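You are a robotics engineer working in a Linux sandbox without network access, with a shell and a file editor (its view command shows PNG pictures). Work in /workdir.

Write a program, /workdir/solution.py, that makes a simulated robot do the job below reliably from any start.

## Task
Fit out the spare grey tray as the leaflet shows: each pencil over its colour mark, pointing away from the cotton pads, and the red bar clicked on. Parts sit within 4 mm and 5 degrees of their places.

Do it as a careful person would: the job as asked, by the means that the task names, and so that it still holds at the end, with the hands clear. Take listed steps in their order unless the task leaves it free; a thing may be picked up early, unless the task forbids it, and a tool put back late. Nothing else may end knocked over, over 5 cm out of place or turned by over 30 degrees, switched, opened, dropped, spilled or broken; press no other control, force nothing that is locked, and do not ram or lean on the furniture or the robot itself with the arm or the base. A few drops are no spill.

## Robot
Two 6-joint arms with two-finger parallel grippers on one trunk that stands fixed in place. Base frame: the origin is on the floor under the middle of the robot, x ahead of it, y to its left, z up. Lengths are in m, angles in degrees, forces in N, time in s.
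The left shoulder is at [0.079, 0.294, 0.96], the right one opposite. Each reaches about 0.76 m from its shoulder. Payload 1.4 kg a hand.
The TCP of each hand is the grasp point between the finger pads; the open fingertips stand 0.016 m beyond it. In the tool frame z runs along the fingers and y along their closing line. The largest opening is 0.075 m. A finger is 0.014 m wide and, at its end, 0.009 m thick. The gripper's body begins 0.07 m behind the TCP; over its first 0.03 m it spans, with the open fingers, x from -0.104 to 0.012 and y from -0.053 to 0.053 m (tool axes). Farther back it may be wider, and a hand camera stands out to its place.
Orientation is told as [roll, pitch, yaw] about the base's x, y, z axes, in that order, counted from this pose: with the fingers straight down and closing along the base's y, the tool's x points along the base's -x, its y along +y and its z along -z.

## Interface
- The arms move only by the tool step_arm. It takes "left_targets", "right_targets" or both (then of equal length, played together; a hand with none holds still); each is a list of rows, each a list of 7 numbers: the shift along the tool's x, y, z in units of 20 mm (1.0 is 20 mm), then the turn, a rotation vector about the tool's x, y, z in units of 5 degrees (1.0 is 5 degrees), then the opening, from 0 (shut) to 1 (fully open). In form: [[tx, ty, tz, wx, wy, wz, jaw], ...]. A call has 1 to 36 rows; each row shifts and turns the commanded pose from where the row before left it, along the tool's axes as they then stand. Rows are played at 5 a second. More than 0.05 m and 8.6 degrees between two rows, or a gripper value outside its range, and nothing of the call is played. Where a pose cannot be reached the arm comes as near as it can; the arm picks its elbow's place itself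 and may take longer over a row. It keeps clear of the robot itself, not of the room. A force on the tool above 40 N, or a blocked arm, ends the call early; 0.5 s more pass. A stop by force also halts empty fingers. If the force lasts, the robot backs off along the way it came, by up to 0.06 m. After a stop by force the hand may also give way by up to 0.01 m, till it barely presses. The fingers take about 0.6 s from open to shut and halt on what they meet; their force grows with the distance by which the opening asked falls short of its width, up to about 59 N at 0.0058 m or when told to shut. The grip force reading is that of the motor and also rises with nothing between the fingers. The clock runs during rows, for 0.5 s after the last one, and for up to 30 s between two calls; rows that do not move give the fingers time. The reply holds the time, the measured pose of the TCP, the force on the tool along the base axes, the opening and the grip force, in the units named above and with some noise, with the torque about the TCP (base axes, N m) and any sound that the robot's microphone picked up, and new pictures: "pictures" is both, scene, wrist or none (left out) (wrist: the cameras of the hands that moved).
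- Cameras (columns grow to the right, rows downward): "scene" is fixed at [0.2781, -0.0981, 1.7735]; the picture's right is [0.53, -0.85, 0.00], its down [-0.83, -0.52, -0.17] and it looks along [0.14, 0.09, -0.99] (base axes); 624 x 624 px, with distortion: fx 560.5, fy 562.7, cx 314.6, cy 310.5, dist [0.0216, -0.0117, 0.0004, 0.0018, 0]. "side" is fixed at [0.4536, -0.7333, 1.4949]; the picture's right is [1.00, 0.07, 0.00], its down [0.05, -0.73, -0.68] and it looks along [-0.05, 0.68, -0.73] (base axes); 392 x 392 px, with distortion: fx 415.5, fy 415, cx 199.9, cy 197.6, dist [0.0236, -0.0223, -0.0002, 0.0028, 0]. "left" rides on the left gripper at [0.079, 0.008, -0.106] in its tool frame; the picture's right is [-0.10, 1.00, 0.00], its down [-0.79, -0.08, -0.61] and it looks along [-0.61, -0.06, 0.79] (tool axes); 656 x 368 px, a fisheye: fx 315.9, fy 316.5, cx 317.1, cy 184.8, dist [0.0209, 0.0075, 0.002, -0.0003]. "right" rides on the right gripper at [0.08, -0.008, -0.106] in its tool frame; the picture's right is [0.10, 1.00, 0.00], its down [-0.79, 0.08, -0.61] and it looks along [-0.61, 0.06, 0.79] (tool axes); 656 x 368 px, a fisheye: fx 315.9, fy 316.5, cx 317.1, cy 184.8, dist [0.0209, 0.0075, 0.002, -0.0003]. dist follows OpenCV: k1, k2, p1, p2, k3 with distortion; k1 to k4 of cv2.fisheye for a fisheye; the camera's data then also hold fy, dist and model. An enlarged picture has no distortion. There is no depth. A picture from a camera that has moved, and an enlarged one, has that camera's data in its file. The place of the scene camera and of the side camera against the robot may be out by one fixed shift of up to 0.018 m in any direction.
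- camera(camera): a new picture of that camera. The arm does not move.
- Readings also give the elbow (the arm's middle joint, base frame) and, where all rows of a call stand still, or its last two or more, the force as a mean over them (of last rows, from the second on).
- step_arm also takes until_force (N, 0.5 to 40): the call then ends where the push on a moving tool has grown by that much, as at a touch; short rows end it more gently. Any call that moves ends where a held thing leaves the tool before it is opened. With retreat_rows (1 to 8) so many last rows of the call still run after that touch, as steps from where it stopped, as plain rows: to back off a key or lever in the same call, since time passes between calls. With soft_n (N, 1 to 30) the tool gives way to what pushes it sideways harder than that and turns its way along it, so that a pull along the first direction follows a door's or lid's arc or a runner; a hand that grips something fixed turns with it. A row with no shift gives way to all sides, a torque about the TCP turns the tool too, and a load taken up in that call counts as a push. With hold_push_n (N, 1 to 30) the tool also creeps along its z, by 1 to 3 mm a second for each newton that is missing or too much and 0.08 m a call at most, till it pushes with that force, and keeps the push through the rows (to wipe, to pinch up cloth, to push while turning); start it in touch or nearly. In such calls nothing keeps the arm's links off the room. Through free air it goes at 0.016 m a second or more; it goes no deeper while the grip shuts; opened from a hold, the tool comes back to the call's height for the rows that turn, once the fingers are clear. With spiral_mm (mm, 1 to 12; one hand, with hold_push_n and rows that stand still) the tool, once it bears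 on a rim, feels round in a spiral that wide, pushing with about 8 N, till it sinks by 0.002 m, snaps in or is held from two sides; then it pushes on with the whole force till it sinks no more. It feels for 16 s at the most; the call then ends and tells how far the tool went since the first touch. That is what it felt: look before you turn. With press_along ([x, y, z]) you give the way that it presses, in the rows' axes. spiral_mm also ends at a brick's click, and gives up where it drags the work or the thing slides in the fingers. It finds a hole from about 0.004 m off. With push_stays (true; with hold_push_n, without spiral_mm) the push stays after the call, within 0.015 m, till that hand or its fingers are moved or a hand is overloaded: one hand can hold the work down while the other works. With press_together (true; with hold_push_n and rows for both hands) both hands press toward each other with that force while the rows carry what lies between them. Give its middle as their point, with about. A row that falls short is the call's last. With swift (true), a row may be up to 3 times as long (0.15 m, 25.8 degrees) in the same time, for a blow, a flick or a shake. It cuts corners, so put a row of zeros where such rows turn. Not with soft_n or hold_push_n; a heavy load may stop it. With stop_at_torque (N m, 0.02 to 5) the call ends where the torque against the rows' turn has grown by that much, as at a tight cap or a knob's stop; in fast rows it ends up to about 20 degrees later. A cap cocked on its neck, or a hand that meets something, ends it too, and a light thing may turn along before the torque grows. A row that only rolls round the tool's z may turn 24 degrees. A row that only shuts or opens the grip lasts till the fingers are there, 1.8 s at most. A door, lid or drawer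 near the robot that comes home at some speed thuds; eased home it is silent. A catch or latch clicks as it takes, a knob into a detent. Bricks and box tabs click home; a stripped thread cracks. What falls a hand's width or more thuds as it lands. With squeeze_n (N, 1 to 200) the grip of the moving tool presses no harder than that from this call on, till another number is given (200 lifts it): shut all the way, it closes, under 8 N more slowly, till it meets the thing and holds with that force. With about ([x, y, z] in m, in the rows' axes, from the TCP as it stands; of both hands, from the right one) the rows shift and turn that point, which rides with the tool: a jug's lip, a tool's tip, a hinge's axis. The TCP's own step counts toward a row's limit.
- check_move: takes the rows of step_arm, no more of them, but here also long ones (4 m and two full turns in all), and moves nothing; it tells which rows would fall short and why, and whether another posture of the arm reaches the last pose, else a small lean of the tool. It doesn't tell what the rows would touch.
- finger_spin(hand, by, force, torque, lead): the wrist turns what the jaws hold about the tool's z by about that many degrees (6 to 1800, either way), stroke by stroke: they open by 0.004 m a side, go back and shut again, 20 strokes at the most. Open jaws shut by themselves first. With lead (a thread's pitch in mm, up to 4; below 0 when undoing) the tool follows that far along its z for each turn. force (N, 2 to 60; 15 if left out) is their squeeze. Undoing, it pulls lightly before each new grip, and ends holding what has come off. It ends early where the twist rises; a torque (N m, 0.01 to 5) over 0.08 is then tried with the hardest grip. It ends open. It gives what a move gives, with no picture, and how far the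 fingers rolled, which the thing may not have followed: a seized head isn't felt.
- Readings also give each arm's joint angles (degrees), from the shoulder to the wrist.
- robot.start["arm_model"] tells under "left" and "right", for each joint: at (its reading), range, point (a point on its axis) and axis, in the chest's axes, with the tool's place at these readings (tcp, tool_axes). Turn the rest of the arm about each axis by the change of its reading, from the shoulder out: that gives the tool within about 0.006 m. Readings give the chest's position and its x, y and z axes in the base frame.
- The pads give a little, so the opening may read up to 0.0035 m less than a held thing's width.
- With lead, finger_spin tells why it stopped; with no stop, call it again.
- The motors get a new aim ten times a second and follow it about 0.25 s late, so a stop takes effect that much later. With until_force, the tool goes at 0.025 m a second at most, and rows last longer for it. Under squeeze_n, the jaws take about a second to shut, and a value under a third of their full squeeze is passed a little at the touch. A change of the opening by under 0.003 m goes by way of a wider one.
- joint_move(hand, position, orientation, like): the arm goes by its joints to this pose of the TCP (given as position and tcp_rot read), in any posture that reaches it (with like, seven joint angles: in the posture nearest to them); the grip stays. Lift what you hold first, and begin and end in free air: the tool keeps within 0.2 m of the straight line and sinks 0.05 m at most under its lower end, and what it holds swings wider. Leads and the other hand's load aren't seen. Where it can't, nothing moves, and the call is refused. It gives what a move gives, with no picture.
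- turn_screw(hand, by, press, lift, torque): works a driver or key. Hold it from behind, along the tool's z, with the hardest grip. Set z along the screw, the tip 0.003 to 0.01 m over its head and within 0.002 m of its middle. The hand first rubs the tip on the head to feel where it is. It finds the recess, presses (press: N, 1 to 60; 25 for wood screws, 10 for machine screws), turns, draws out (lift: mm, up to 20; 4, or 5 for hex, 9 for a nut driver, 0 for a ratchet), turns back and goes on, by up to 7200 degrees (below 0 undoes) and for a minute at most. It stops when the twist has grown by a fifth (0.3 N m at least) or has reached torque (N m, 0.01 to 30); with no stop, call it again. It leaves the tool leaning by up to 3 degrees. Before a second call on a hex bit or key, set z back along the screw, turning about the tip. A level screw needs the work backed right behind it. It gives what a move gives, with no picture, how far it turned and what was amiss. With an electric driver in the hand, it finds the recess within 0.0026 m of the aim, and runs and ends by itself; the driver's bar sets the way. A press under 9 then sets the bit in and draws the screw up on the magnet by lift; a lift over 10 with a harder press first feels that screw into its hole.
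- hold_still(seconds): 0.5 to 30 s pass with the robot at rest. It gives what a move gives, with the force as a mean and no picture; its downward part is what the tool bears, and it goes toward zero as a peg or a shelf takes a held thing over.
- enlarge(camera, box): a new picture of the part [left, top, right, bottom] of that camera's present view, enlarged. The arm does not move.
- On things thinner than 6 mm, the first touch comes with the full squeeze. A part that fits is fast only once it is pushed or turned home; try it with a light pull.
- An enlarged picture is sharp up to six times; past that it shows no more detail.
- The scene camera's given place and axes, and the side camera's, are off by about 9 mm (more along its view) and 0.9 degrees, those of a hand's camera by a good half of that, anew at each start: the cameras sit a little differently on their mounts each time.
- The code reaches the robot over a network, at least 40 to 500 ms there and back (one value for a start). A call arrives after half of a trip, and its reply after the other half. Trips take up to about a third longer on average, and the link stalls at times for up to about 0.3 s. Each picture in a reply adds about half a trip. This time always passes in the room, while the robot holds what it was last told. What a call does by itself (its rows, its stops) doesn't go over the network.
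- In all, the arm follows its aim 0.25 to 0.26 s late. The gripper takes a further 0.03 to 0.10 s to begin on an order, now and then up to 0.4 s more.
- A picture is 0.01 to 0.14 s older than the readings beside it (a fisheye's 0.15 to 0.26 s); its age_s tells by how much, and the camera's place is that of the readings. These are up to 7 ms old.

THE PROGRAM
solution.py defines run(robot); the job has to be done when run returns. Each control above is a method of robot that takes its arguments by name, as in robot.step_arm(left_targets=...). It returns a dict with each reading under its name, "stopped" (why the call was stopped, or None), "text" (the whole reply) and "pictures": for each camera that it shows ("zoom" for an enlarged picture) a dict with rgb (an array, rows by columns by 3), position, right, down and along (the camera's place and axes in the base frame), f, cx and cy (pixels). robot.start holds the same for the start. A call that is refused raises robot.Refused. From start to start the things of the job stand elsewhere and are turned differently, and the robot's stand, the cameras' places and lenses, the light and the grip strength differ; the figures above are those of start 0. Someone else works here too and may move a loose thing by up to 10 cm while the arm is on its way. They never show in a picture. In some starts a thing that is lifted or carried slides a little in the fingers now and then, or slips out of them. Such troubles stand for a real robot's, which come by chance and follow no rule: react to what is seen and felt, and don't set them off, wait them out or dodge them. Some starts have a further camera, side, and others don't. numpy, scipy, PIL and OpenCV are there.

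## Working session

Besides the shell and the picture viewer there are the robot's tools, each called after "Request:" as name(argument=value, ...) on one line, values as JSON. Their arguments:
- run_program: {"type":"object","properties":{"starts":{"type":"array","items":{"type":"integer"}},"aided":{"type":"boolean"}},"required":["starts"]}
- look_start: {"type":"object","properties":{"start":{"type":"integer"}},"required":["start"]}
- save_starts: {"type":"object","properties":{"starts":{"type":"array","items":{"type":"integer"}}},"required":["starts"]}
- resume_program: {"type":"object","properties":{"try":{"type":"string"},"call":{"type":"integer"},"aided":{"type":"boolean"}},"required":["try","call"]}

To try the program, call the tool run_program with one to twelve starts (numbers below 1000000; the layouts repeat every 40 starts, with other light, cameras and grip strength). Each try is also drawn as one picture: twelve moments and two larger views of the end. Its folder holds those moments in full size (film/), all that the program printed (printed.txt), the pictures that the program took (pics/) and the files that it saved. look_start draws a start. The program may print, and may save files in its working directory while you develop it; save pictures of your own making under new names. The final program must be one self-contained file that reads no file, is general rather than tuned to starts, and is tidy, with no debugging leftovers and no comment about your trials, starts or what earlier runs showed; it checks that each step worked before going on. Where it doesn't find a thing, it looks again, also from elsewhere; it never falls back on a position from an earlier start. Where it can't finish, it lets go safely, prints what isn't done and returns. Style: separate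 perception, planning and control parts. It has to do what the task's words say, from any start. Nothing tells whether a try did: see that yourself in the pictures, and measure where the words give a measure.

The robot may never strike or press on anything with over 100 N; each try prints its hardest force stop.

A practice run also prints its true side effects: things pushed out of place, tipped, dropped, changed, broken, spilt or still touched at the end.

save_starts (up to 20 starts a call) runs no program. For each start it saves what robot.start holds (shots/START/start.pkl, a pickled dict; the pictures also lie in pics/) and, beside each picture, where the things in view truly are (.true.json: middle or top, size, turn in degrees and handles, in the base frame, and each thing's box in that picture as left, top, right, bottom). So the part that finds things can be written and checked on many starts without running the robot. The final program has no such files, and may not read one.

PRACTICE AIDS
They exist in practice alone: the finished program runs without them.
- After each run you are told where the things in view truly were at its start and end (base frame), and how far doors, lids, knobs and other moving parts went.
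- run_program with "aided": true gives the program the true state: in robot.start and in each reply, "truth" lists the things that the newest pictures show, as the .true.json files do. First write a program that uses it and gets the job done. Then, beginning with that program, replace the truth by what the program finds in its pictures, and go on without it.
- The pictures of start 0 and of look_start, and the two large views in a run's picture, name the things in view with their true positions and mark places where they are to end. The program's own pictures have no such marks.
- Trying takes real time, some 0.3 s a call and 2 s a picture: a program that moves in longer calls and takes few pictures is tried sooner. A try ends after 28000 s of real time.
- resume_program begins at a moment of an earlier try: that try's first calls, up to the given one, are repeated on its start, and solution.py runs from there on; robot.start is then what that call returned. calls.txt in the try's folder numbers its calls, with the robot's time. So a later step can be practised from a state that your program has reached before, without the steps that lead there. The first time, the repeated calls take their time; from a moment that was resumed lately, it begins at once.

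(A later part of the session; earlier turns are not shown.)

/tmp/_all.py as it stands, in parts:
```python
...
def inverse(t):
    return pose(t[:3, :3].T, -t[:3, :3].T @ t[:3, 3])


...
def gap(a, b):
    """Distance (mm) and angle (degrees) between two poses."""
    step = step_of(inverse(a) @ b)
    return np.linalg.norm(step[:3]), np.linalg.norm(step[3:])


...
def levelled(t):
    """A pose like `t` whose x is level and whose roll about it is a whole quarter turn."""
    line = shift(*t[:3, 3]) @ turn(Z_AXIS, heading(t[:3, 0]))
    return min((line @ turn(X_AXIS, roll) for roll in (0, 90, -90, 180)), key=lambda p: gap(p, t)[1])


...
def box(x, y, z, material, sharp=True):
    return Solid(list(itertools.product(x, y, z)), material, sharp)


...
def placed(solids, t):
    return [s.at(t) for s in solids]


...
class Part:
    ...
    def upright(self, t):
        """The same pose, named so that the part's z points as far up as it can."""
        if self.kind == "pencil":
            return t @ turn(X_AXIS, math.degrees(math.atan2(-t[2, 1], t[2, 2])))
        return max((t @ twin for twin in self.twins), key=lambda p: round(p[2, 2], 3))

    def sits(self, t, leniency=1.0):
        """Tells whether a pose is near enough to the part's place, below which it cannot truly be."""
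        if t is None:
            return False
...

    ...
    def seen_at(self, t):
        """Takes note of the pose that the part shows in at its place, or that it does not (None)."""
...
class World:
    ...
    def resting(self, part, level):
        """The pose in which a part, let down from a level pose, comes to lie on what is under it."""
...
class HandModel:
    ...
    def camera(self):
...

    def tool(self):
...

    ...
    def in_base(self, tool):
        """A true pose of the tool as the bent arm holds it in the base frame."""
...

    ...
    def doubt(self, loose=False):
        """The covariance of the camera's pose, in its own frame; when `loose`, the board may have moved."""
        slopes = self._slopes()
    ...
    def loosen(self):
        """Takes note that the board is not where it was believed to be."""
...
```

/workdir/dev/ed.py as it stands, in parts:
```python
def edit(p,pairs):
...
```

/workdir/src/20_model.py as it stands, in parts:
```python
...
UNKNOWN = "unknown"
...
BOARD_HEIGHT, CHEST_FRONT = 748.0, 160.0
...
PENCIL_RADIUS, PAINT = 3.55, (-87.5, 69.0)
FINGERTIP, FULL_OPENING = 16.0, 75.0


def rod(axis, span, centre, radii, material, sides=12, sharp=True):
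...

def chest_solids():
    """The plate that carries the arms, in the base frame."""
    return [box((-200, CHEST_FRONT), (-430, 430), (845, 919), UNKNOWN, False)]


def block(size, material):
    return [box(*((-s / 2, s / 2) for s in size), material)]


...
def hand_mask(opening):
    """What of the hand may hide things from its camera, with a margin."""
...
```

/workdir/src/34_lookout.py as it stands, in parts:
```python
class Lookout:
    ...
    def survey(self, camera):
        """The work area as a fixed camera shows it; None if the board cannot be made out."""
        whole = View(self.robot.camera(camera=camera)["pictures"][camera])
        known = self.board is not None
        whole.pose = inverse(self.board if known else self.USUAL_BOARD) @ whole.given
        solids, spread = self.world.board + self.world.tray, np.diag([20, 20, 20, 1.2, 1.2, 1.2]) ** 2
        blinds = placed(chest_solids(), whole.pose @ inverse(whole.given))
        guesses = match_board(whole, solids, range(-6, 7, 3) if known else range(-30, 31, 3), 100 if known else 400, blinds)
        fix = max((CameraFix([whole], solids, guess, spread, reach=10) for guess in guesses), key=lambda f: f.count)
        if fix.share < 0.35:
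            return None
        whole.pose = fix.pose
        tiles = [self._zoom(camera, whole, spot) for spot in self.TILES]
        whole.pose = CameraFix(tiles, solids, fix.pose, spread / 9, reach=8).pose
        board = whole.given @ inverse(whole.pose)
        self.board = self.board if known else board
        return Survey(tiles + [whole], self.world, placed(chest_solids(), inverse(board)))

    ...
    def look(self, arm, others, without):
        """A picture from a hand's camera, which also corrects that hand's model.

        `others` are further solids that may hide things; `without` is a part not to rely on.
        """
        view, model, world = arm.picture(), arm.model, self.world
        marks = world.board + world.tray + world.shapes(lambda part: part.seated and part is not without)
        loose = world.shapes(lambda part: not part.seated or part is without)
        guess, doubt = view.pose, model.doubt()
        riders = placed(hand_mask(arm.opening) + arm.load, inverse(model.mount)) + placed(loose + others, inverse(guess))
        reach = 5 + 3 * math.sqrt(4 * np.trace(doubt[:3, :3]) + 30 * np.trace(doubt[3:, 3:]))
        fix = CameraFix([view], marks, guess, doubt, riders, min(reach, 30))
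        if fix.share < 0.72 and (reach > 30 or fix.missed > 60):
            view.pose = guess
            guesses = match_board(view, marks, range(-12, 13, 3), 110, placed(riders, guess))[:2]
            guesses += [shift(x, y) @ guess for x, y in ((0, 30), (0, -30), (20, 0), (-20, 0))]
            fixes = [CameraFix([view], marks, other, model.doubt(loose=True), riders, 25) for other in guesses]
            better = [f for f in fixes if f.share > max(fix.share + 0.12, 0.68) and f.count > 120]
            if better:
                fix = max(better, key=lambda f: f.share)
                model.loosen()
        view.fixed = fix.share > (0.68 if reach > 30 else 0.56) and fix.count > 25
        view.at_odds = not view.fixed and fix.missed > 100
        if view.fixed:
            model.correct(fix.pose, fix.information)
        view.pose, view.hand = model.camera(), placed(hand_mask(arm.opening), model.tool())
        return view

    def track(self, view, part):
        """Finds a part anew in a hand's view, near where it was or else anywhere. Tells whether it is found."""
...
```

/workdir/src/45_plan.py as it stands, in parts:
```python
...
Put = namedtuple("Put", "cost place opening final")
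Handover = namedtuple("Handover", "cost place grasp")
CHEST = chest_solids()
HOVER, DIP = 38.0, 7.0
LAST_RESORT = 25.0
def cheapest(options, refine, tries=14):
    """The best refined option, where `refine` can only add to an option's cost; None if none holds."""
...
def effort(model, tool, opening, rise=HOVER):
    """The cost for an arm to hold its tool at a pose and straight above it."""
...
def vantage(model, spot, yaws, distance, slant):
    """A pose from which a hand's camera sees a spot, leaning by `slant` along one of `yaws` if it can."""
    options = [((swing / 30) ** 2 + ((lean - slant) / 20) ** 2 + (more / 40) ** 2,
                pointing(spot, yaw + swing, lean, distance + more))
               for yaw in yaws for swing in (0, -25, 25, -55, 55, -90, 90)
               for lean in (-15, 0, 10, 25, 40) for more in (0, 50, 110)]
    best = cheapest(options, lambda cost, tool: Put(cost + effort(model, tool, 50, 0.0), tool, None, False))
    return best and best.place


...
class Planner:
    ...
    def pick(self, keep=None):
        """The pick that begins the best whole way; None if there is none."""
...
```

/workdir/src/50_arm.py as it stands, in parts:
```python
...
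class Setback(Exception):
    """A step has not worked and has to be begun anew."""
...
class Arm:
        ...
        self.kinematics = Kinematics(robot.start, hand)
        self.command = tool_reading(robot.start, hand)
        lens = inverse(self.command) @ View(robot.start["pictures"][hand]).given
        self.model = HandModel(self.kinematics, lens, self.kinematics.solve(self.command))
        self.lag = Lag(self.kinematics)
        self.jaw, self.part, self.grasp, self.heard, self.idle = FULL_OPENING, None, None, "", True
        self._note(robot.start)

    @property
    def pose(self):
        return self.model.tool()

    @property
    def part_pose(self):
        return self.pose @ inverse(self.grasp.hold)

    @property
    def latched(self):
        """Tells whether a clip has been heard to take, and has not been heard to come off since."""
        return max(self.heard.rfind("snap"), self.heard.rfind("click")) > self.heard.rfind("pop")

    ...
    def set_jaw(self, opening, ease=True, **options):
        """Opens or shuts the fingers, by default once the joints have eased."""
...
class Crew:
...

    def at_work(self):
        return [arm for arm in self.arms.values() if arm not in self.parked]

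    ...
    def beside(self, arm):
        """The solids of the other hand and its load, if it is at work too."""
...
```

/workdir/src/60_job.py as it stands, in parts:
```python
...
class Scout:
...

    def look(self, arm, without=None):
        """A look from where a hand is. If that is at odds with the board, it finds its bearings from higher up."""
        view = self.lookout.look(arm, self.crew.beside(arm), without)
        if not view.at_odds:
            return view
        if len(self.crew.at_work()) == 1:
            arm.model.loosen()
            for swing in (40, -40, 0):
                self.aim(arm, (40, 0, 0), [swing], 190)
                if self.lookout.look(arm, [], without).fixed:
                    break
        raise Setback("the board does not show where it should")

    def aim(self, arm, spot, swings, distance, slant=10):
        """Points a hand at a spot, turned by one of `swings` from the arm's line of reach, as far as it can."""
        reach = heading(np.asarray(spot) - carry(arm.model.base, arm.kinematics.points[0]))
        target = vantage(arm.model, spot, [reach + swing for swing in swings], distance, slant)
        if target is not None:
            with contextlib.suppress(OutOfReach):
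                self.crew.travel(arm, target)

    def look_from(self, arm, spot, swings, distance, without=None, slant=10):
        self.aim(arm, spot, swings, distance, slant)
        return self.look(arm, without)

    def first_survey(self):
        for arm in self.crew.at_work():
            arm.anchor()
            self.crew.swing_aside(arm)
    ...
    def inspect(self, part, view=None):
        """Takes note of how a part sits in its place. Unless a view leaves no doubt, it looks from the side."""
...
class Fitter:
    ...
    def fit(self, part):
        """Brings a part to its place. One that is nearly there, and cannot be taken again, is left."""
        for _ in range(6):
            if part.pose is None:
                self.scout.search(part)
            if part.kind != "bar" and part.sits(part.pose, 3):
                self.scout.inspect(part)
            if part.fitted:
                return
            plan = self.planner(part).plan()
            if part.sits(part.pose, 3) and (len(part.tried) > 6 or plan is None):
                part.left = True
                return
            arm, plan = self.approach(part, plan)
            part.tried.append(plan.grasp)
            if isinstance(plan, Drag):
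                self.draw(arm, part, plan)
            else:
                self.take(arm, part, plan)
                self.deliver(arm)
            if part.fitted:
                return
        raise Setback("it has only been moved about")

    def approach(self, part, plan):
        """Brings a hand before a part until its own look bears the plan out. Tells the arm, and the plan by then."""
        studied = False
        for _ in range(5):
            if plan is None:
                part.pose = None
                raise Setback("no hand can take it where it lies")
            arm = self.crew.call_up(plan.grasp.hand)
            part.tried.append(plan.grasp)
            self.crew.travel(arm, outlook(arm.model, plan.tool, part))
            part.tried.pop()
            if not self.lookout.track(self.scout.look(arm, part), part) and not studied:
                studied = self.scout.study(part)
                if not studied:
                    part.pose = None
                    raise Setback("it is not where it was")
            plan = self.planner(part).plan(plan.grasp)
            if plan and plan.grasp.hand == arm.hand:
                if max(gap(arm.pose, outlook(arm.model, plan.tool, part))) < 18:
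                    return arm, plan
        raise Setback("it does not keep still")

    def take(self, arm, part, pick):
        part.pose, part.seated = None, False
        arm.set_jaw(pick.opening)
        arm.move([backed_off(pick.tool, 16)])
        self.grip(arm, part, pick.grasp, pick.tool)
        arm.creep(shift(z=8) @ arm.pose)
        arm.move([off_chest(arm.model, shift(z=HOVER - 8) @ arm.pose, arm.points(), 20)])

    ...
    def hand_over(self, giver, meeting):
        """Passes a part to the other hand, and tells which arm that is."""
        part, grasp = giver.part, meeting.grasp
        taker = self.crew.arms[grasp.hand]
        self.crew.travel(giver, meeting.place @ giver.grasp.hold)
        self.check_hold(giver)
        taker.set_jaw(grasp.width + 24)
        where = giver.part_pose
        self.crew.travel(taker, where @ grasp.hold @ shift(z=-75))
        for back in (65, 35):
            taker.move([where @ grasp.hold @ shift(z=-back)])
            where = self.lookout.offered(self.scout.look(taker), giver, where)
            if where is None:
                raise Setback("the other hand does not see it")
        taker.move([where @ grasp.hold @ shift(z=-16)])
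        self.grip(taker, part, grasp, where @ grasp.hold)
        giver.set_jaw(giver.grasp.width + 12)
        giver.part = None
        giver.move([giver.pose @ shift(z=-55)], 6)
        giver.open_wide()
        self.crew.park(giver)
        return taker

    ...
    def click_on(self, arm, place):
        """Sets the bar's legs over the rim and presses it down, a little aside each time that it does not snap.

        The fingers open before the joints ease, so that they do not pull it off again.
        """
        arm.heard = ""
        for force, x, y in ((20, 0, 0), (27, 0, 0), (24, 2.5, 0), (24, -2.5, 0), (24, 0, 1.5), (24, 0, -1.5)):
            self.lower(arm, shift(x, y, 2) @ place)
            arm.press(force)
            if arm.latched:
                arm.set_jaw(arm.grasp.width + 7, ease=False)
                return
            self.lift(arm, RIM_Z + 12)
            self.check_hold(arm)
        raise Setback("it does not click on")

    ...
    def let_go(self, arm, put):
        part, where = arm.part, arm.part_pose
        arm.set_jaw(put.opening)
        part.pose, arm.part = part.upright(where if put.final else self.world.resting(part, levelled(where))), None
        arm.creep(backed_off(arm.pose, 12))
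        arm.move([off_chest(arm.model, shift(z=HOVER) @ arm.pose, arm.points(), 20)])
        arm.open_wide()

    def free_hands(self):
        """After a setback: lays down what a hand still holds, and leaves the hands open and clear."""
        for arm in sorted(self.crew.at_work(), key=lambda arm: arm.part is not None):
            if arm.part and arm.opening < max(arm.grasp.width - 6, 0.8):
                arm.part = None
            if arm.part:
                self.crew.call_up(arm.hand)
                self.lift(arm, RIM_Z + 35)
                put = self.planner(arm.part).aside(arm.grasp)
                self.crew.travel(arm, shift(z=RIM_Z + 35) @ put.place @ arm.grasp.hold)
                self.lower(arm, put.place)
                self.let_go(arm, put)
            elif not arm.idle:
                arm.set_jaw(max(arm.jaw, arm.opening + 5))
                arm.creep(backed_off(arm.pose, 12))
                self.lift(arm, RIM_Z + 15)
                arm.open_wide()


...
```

View /workdir/v/a.png

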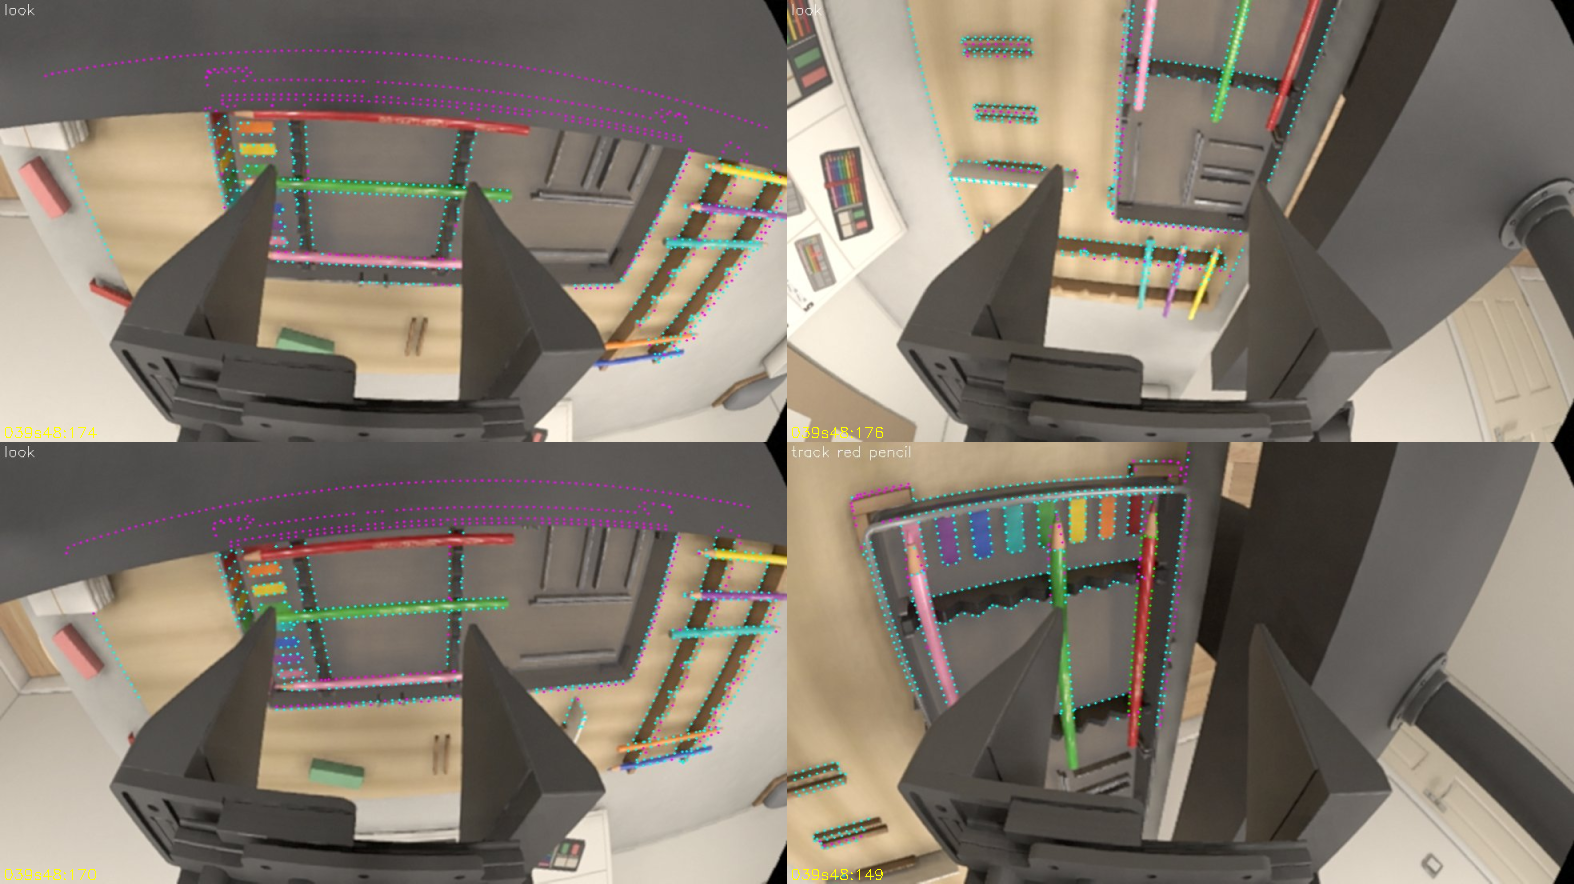

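```bash
cd /workdir && cat src/40_kinematics.py | sed -n 95,241p
```

```text
                            carry(tool, (-40, 0, -110))])
        weights = 0.0098 * np.array([1.3, 1.0, 0.5, 0.9]) * (np.arange(6)[:, None] < [2, 3, 4, 6])
        levers = weights @ centres - weights.sum(1)[:, None] * points
        return levers[:, 0] * axes[:, 1] - levers[:, 1] * axes[:, 0]


class HandModel:
    """Where a hand truly is in the board's frame: a Kalman filter over the arm's errors.

    The rows of the state are the error of the arm's stand and of the camera's seat, and for each
    joint its offset, its give under load, its backlash, and a rest that fades as the arm moves.
    `lens` is the camera's given pose on the tool, `mount` its pose as found from the fingers.
    """

    SPREAD = np.array([[25, 25, 15, 1.2, 1.2, 1.5], [5, 5, 5, 0.8, 0.8, 0.8], [1.5] * 6,
                       [0.1, 0.2, 0.3, 0.6, 1.0, 1.0], [0.4] * 6, [0.15] * 6])
    BACKLASH = np.array([0.17, 0.10, 0.07, 0.07, 0.08, 0.06])
    SLIP = np.diag(np.r_[25, 25, 3, 0.2, 0.2, 3, np.zeros(30)]) ** 2
    NOISE = np.diag([0.15, 0.15, 0.15, 0.04, 0.04, 0.04]) ** 2

    def __init__(self, kinematics, lens, joints):
        self.kinematics, self.lens, self.mount = kinematics, lens, lens
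        self.joints, self.play = joints, np.zeros(6)
        self.foot = shift(*kinematics.points[0])
        self.begin(np.eye(4))

    def begin(self, board):
        """Starts afresh from the board's pose in the base frame."""
        self.stand = inverse(board) @ self.foot
        self.covariance = np.diag(self.SPREAD.ravel() ** 2)
        self._set(np.zeros((6, 6)))

    def _set(self, state):
        self.state = state
        self.base = self.stand @ nudge(state[0]) @ inverse(self.foot)
        self.seat = self.lens @ nudge(state[1])

    def _bend(self, joints):
        offset, give, _, rest = self.state[2:]
        return offset + give * self.kinematics.loads(joints) + rest

    def camera(self):
        bent = self.joints + self._bend(self.joints) + (1 + self.state[4]) * self.play
        return self.base @ self.kinematics.forward(bent) @ self.seat

    def tool(self):
        return self.camera() @ inverse(self.mount)

    def tool_at(self, joints):
        return self.base @ self.kinematics.forward(joints + self._bend(joints)) @ self.seat @ inverse(self.mount)

    def in_base(self, tool):
        """A true pose of the tool as the bent arm holds it in the base frame."""
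        return inverse(self.base) @ tool @ self.mount @ inverse(self.seat)

    def as_read(self, tool):
        """A true pose of the tool as the readings give it, in the base frame."""
        bent = self.kinematics.solve(self.in_base(tool))
        return self.kinematics.forward(bent - self._bend(bent))

    def joints_for(self, tool):
        """The joint readings at which the tool truly has a pose, backlash aside.

        Where the arm is too short for that, the tool leans outward as far as it must.
        """
        target, ways = self.in_base(tool), []
        sideways = unit(np.cross(target[:3, 3] - self.kinematics.points[0], Z_AXIS))
        for lean in range(30):
            bent = self.kinematics.solve(pivot(target[:3, 3], sideways, lean) @ target)
            ways.append(bent - self._bend(bent - self._bend(bent)))
            if self.kinematics.slack(ways[-1]) > -0.5:
                return ways[-1]
        return ways[0]

    def pass_through(self, path):
        """Takes note of the joint readings that the arm went through."""
        travel = 0.0
        for joints in path:
            self.play = np.clip(self.play - (joints - self.joints), -self.BACKLASH, self.BACKLASH)
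            travel += np.linalg.norm(joints - self.joints)
            self.joints = joints
        fade = np.ones((6, 6))
        fade[5] = math.exp(-travel / 60 - 0.01)
        self.covariance *= np.outer(fade, fade)
        self.covariance += np.diag(((1 - fade ** 2) * self.SPREAD ** 2).ravel())
        self._set(self.state * fade)

    def _slopes(self):
        per_joint = adjoint(inverse(self.lens)) @ self.kinematics.jacobian(self.joints)
        return np.hstack([adjoint(inverse(self.camera()) @ self.stand), np.eye(6), per_joint,
                          per_joint * self.kinematics.loads(self.joints), per_joint * self.play, per_joint])

    def doubt(self, loose=False):
        """The covariance of the camera's pose, in its own frame; when `loose`, the board may have moved."""
        slopes = self._slopes()
        return slopes @ (self.covariance + loose * self.SLIP) @ slopes.T + self.NOISE

    def loosen(self):
        """Takes note that the board is not where it was believed to be."""
        self.covariance = self.covariance + self.SLIP

    def correct(self, camera, information):
        """Takes in the camera's pose as a picture gave it, and the information that the picture added."""
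        for _ in range(2):
            before = self.doubt()
            gain = self.covariance @ np.linalg.solve(before, self._slopes()).T
            self._set(self.state + (gain @ step_of(inverse(self.camera()) @ camera)).reshape(6, 6))
        after = np.linalg.inv(np.linalg.inv(before) + information)
        covariance = self.covariance - gain @ (before - after) @ gain.T
        self.covariance = (covariance + covariance.T) / 2


class Lag:
    """How far the joints' readings stay behind their commands: a Kalman filter.

    The state is an offset of each joint, an offset of the tool (outward and up), the friction of
    each joint, and the share of the shoulder's load that adds to its friction.
    """

    START = np.r_[np.zeros(8), 0.25, 0.14, 0.45, 0.35, 0.42, 0.4, 0.072]
    SPREAD = np.r_[[0.15] * 6, 1.2, 1.2, [0.06] * 6, 0.015]
    DRIFT = np.r_[[0.02] * 6, 0.12, 0.2, [0.007] * 6, 0.0]
    JITTER = np.array([0.08, 0.1, 0.15, 0.15, 0.1, 0.1])

    def __init__(self, kinematics):
        self.kinematics = kinematics
        self.state, self.covariance = self.START.copy(), np.diag(self.SPREAD ** 2)

    def _slopes(self, joints, way):
        shifts = self.kinematics.forward(joints)[:3, :3].T @ turn(Z_AXIS, joints[0])[:3, [0, 2]]
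        shifts = np.linalg.lstsq(self.kinematics.jacobian(joints), np.pad(shifts, ((0, 3), (0, 0))), rcond=0.003)[0]
        return np.column_stack([np.eye(6), shifts, np.diag(way), way * np.abs(self.kinematics.loads(joints)) * np.eye(6)[1]])

    def expected(self, joints, way):
        """The lag of joints that last moved in these ways (1, -1, or 0 for none)."""
        return self._slopes(joints, way) @ self.state

    def learn(self, joints, way, lag, travel):
        """Takes in the lag that was left after some degrees of travel, for the joints that moved."""
        self.covariance += np.diag(self.DRIFT ** 2) * (0.25 + min(travel, 60) / 30)
        slopes = self._slopes(joints, way)[way != 0]
        error = lag[way != 0] - slopes @ self.state
        noise = np.diag(self.JITTER[way != 0] ** 2) + 0.4 * np.outer(slopes[:, 6], slopes[:, 6])
        weight = np.linalg.inv(slopes @ self.covariance @ slopes.T + noise)
        gain = self.covariance @ slopes.T @ weight / max(1.0, error @ weight @ error / 8)
        self.state = self.state + gain @ error
        self.covariance = self.covariance - gain @ slopes @ self.covariance
```

```bash
cd /workdir && cat > /tmp/e3.py <<'EOF'
exec(open('dev/ed.py').read())
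edit('src/34_lookout.py',[
('''        guess, doubt = view.pose, model.doubt()
        riders = placed(hand_mask(arm.opening) + arm.load, inverse(model.mount)) + placed(loose + others, inverse(guess))
''','''        guess, doubt, chest = view.pose, model.doubt(), placed(CHEST, model.base)
        riders = (placed(hand_mask(arm.opening) + arm.load, inverse(model.mount))
                  + placed(loose + others + chest, inverse(guess)))
'''),
('view.pose, view.hand = model.camera(), placed(hand_mask(arm.opening), model.tool())','view.pose, view.hand = model.camera(), placed(hand_mask(arm.opening), model.tool()) + chest'),
('blinds = placed(chest_solids(), whole.pose','blinds = placed(CHEST, whole.pose'),
('placed(chest_solids(), inverse(board))','placed(CHEST, inverse(board))'),
])
edit('src/20_model.py',[(('def chest_solids():','def block(size'),''),
('FINGERTIP, FULL_OPENING = 16.0, 75.0\n','FINGERTIP, FULL_OPENING = 16.0, 75.0\nCHEST = [box((-200, CHEST_FRONT), (-430, 430), (845, 919), UNKNOWN, False)]  # in the base frame\n')])
edit('src/45_plan.py',[('CHEST = chest_solids()\n',''),
('''    best = cheapest(options, lambda cost, tool: Put(cost + effort(model, tool, 50, 0.0), tool, None, False))
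    return best and best.place
''','''
    def refine(cost, tool):
        over_chest = max(CHEST_FRONT + 20 - model.in_base(tool @ model.mount)[0, 3], 0)
        return Put(cost + (over_chest / 15) ** 2 + effort(model, tool, 50, 0.0), tool, None, False)

    best = cheapest(options, refine)
    return best and best.place
''')])
edit('src/60_job.py',[
(('    def look(self, arm, without=None):','    def aim(self'),'''    def look(self, arm, without=None):
        """A look from where a hand is, and is to go on from."""
        view = self.lookout.look(arm, self.crew.beside(arm), without)
        if view.at_odds:
            self.take_bearings(arm)
            raise Setback("the board does not show where it should")
        return view

    def take_bearings(self, arm):
        """Looks at the board from higher up. Tells whether it shows where it was believed to be."""
        arm.model.loosen()
        for swing in (40, -40, 0) if len(self.crew.at_work()) == 1 else ():
            self.aim(arm, (40, 0, 0), [swing], 190)
            believed = arm.pose
            if self.lookout.look(arm, [], None).fixed:
                return gap(believed, arm.pose)[0] < 5
        return False

'''),
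('''        self.aim(arm, spot, swings, distance, slant)
        return self.look(arm, without)
''','''        self.aim(arm, spot, swings, distance, slant)
        view = self.lookout.look(arm, self.crew.beside(arm), without)
        if view.at_odds and not self.take_bearings(arm):
            raise Setback("the board does not show where it should")
        return view
'''),
('''            part.tried.pop()
            if not self.lookout.track(self.scout.look(arm, part), part) and not studied:
''','''            view = self.scout.look(arm, part)
            part.tried.pop()
            if not self.lookout.track(view, part) and not studied:
'''),
('''            if part.kind != "bar" and part.sits(part.pose, 3):
                self.scout.inspect(part)
''','''            if part.kind == "bar" and self.crew.latched:
                part.seen_at(part.goal)
            elif part.kind != "bar" and part.sits(part.pose, 3):
                self.scout.inspect(part)
'''),
('''        part.pose, arm.part = part.upright(where if put.final else self.world.resting(part, levelled(where))), None
''','''        fast = put.final and part.kind in ("wall", "bar")
        part.pose, arm.part = part.upright(where if fast else self.world.resting(part, levelled(where))), None
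'''),
('''            if arm.part and arm.opening < max(arm.grasp.width - 6, 0.8):
                arm.part = None
''','''            if arm.part and (arm.opening < max(arm.grasp.width - 6, 0.8) or arm.part.kind == "bar" and arm.latched):
                arm.part = None
'''),
('''                arm.set_jaw(max(arm.jaw, arm.opening + 5))
''','''                arm.set_jaw(max(arm.jaw, arm.opening + 5), ease=not arm.latched)
'''),
('''        part.pose, part.seated = None, False
        arm.set_jaw(pick.opening)
''','''        part.pose, part.seated, arm.heard = None, False, ""
        arm.set_jaw(pick.opening)
'''),
('''        arm.heard = ""
        for force, x, y''','''        for force, x, y'''),
('''        taker = self.crew.arms[grasp.hand]
''','''        taker = self.crew.arms[grasp.hand]
        taker.heard = ""
'''),
])
edit('src/50_arm.py',[('''    def at_work(self):''','''    @property
    def latched(self):
        return any(arm.latched for arm in self.arms.values())

    def at_work(self):''')])
EOF
python /tmp/e3.py; grep -n "heard\|latched" src/*.py
```

```text
src/50_arm.py:30:        self.jaw, self.part, self.grasp, self.heard, self.idle = FULL_OPENING, None, None, "", True
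src/50_arm.py:42:    def latched(self):
src/50_arm.py:43:        """Tells whether a clip has been heard to take, and has not been heard to come off since."""
src/50_arm.py:44:        return max(self.heard.rfind("snap"), self.heard.rfind("click")) > self.heard.rfind("pop")
src/50_arm.py:59:        self.heard += str(reply.get("heard", ""))
src/50_arm.py:200:    def latched(self):
src/50_arm.py:201:        return any(arm.latched for arm in self.arms.values())
src/60_job.py:146:            if part.kind == "bar" and self.crew.latched:
src/60_job.py:191:        part.pose, part.seated, arm.heard = None, False, ""
src/60_job.py:255:            if not arm.latched:
src/60_job.py:267:        taker.heard = ""
src/60_job.py:341:            if arm.latched:
src/60_job.py:367:            if arm.part and (arm.opening < max(arm.grasp.width - 6, 0.8) or arm.part.kind == "bar" and arm.latched):
src/60_job.py:377:                arm.set_jaw(max(arm.jaw, arm.opening + 5), ease=not arm.latched)
```

```bash
cd /workdir && ls && wc -l src/*.py && cat dev/build.py && python dev/build.py dbg && timeout 500 python dev/t25.py 8 2>&1 | tail -20
```

```text
dev
m.py
pics
runs
shots
solution.py
src
src_bak_ctx12
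src_bak_ctx14
src_v019
src_v020
src_v021
src_v029
start0
v
    14 src/00_head.py
   176 src/10_geometry.py
   163 src/20_model.py
   133 src/21_parts.py
    70 src/30_view.py
   164 src/31_fit.py
    76 src/32_locate.py
   292 src/33_find.py
   146 src/34_lookout.py
   241 src/40_kinematics.py
   471 src/45_plan.py
   241 src/50_arm.py
   445 src/60_job.py
  2632 total
import glob,sys
parts=[open(f).read().rstrip('\n') for f in sorted(glob.glob('/workdir/src/*.py'))]
parts+=[open('/workdir/dev/'+n+'.py').read().rstrip('\n') for n in sys.argv[1:]]
s='\n\n\n'.join(parts)+'\n'
compile(s,'solution.py','exec')
open('/workdir/solution.py','w').write(s); print(len(s.splitlines()),'lines')
2775 lines
8 [256.   5.] di4 fi3 se7 pi3 pu2 bl2 tu2 gr2 ye5 or4 re5 coD5(60,50)r46:0 gr8^2p-26 pi14S7^2p-26 re2 120s
```

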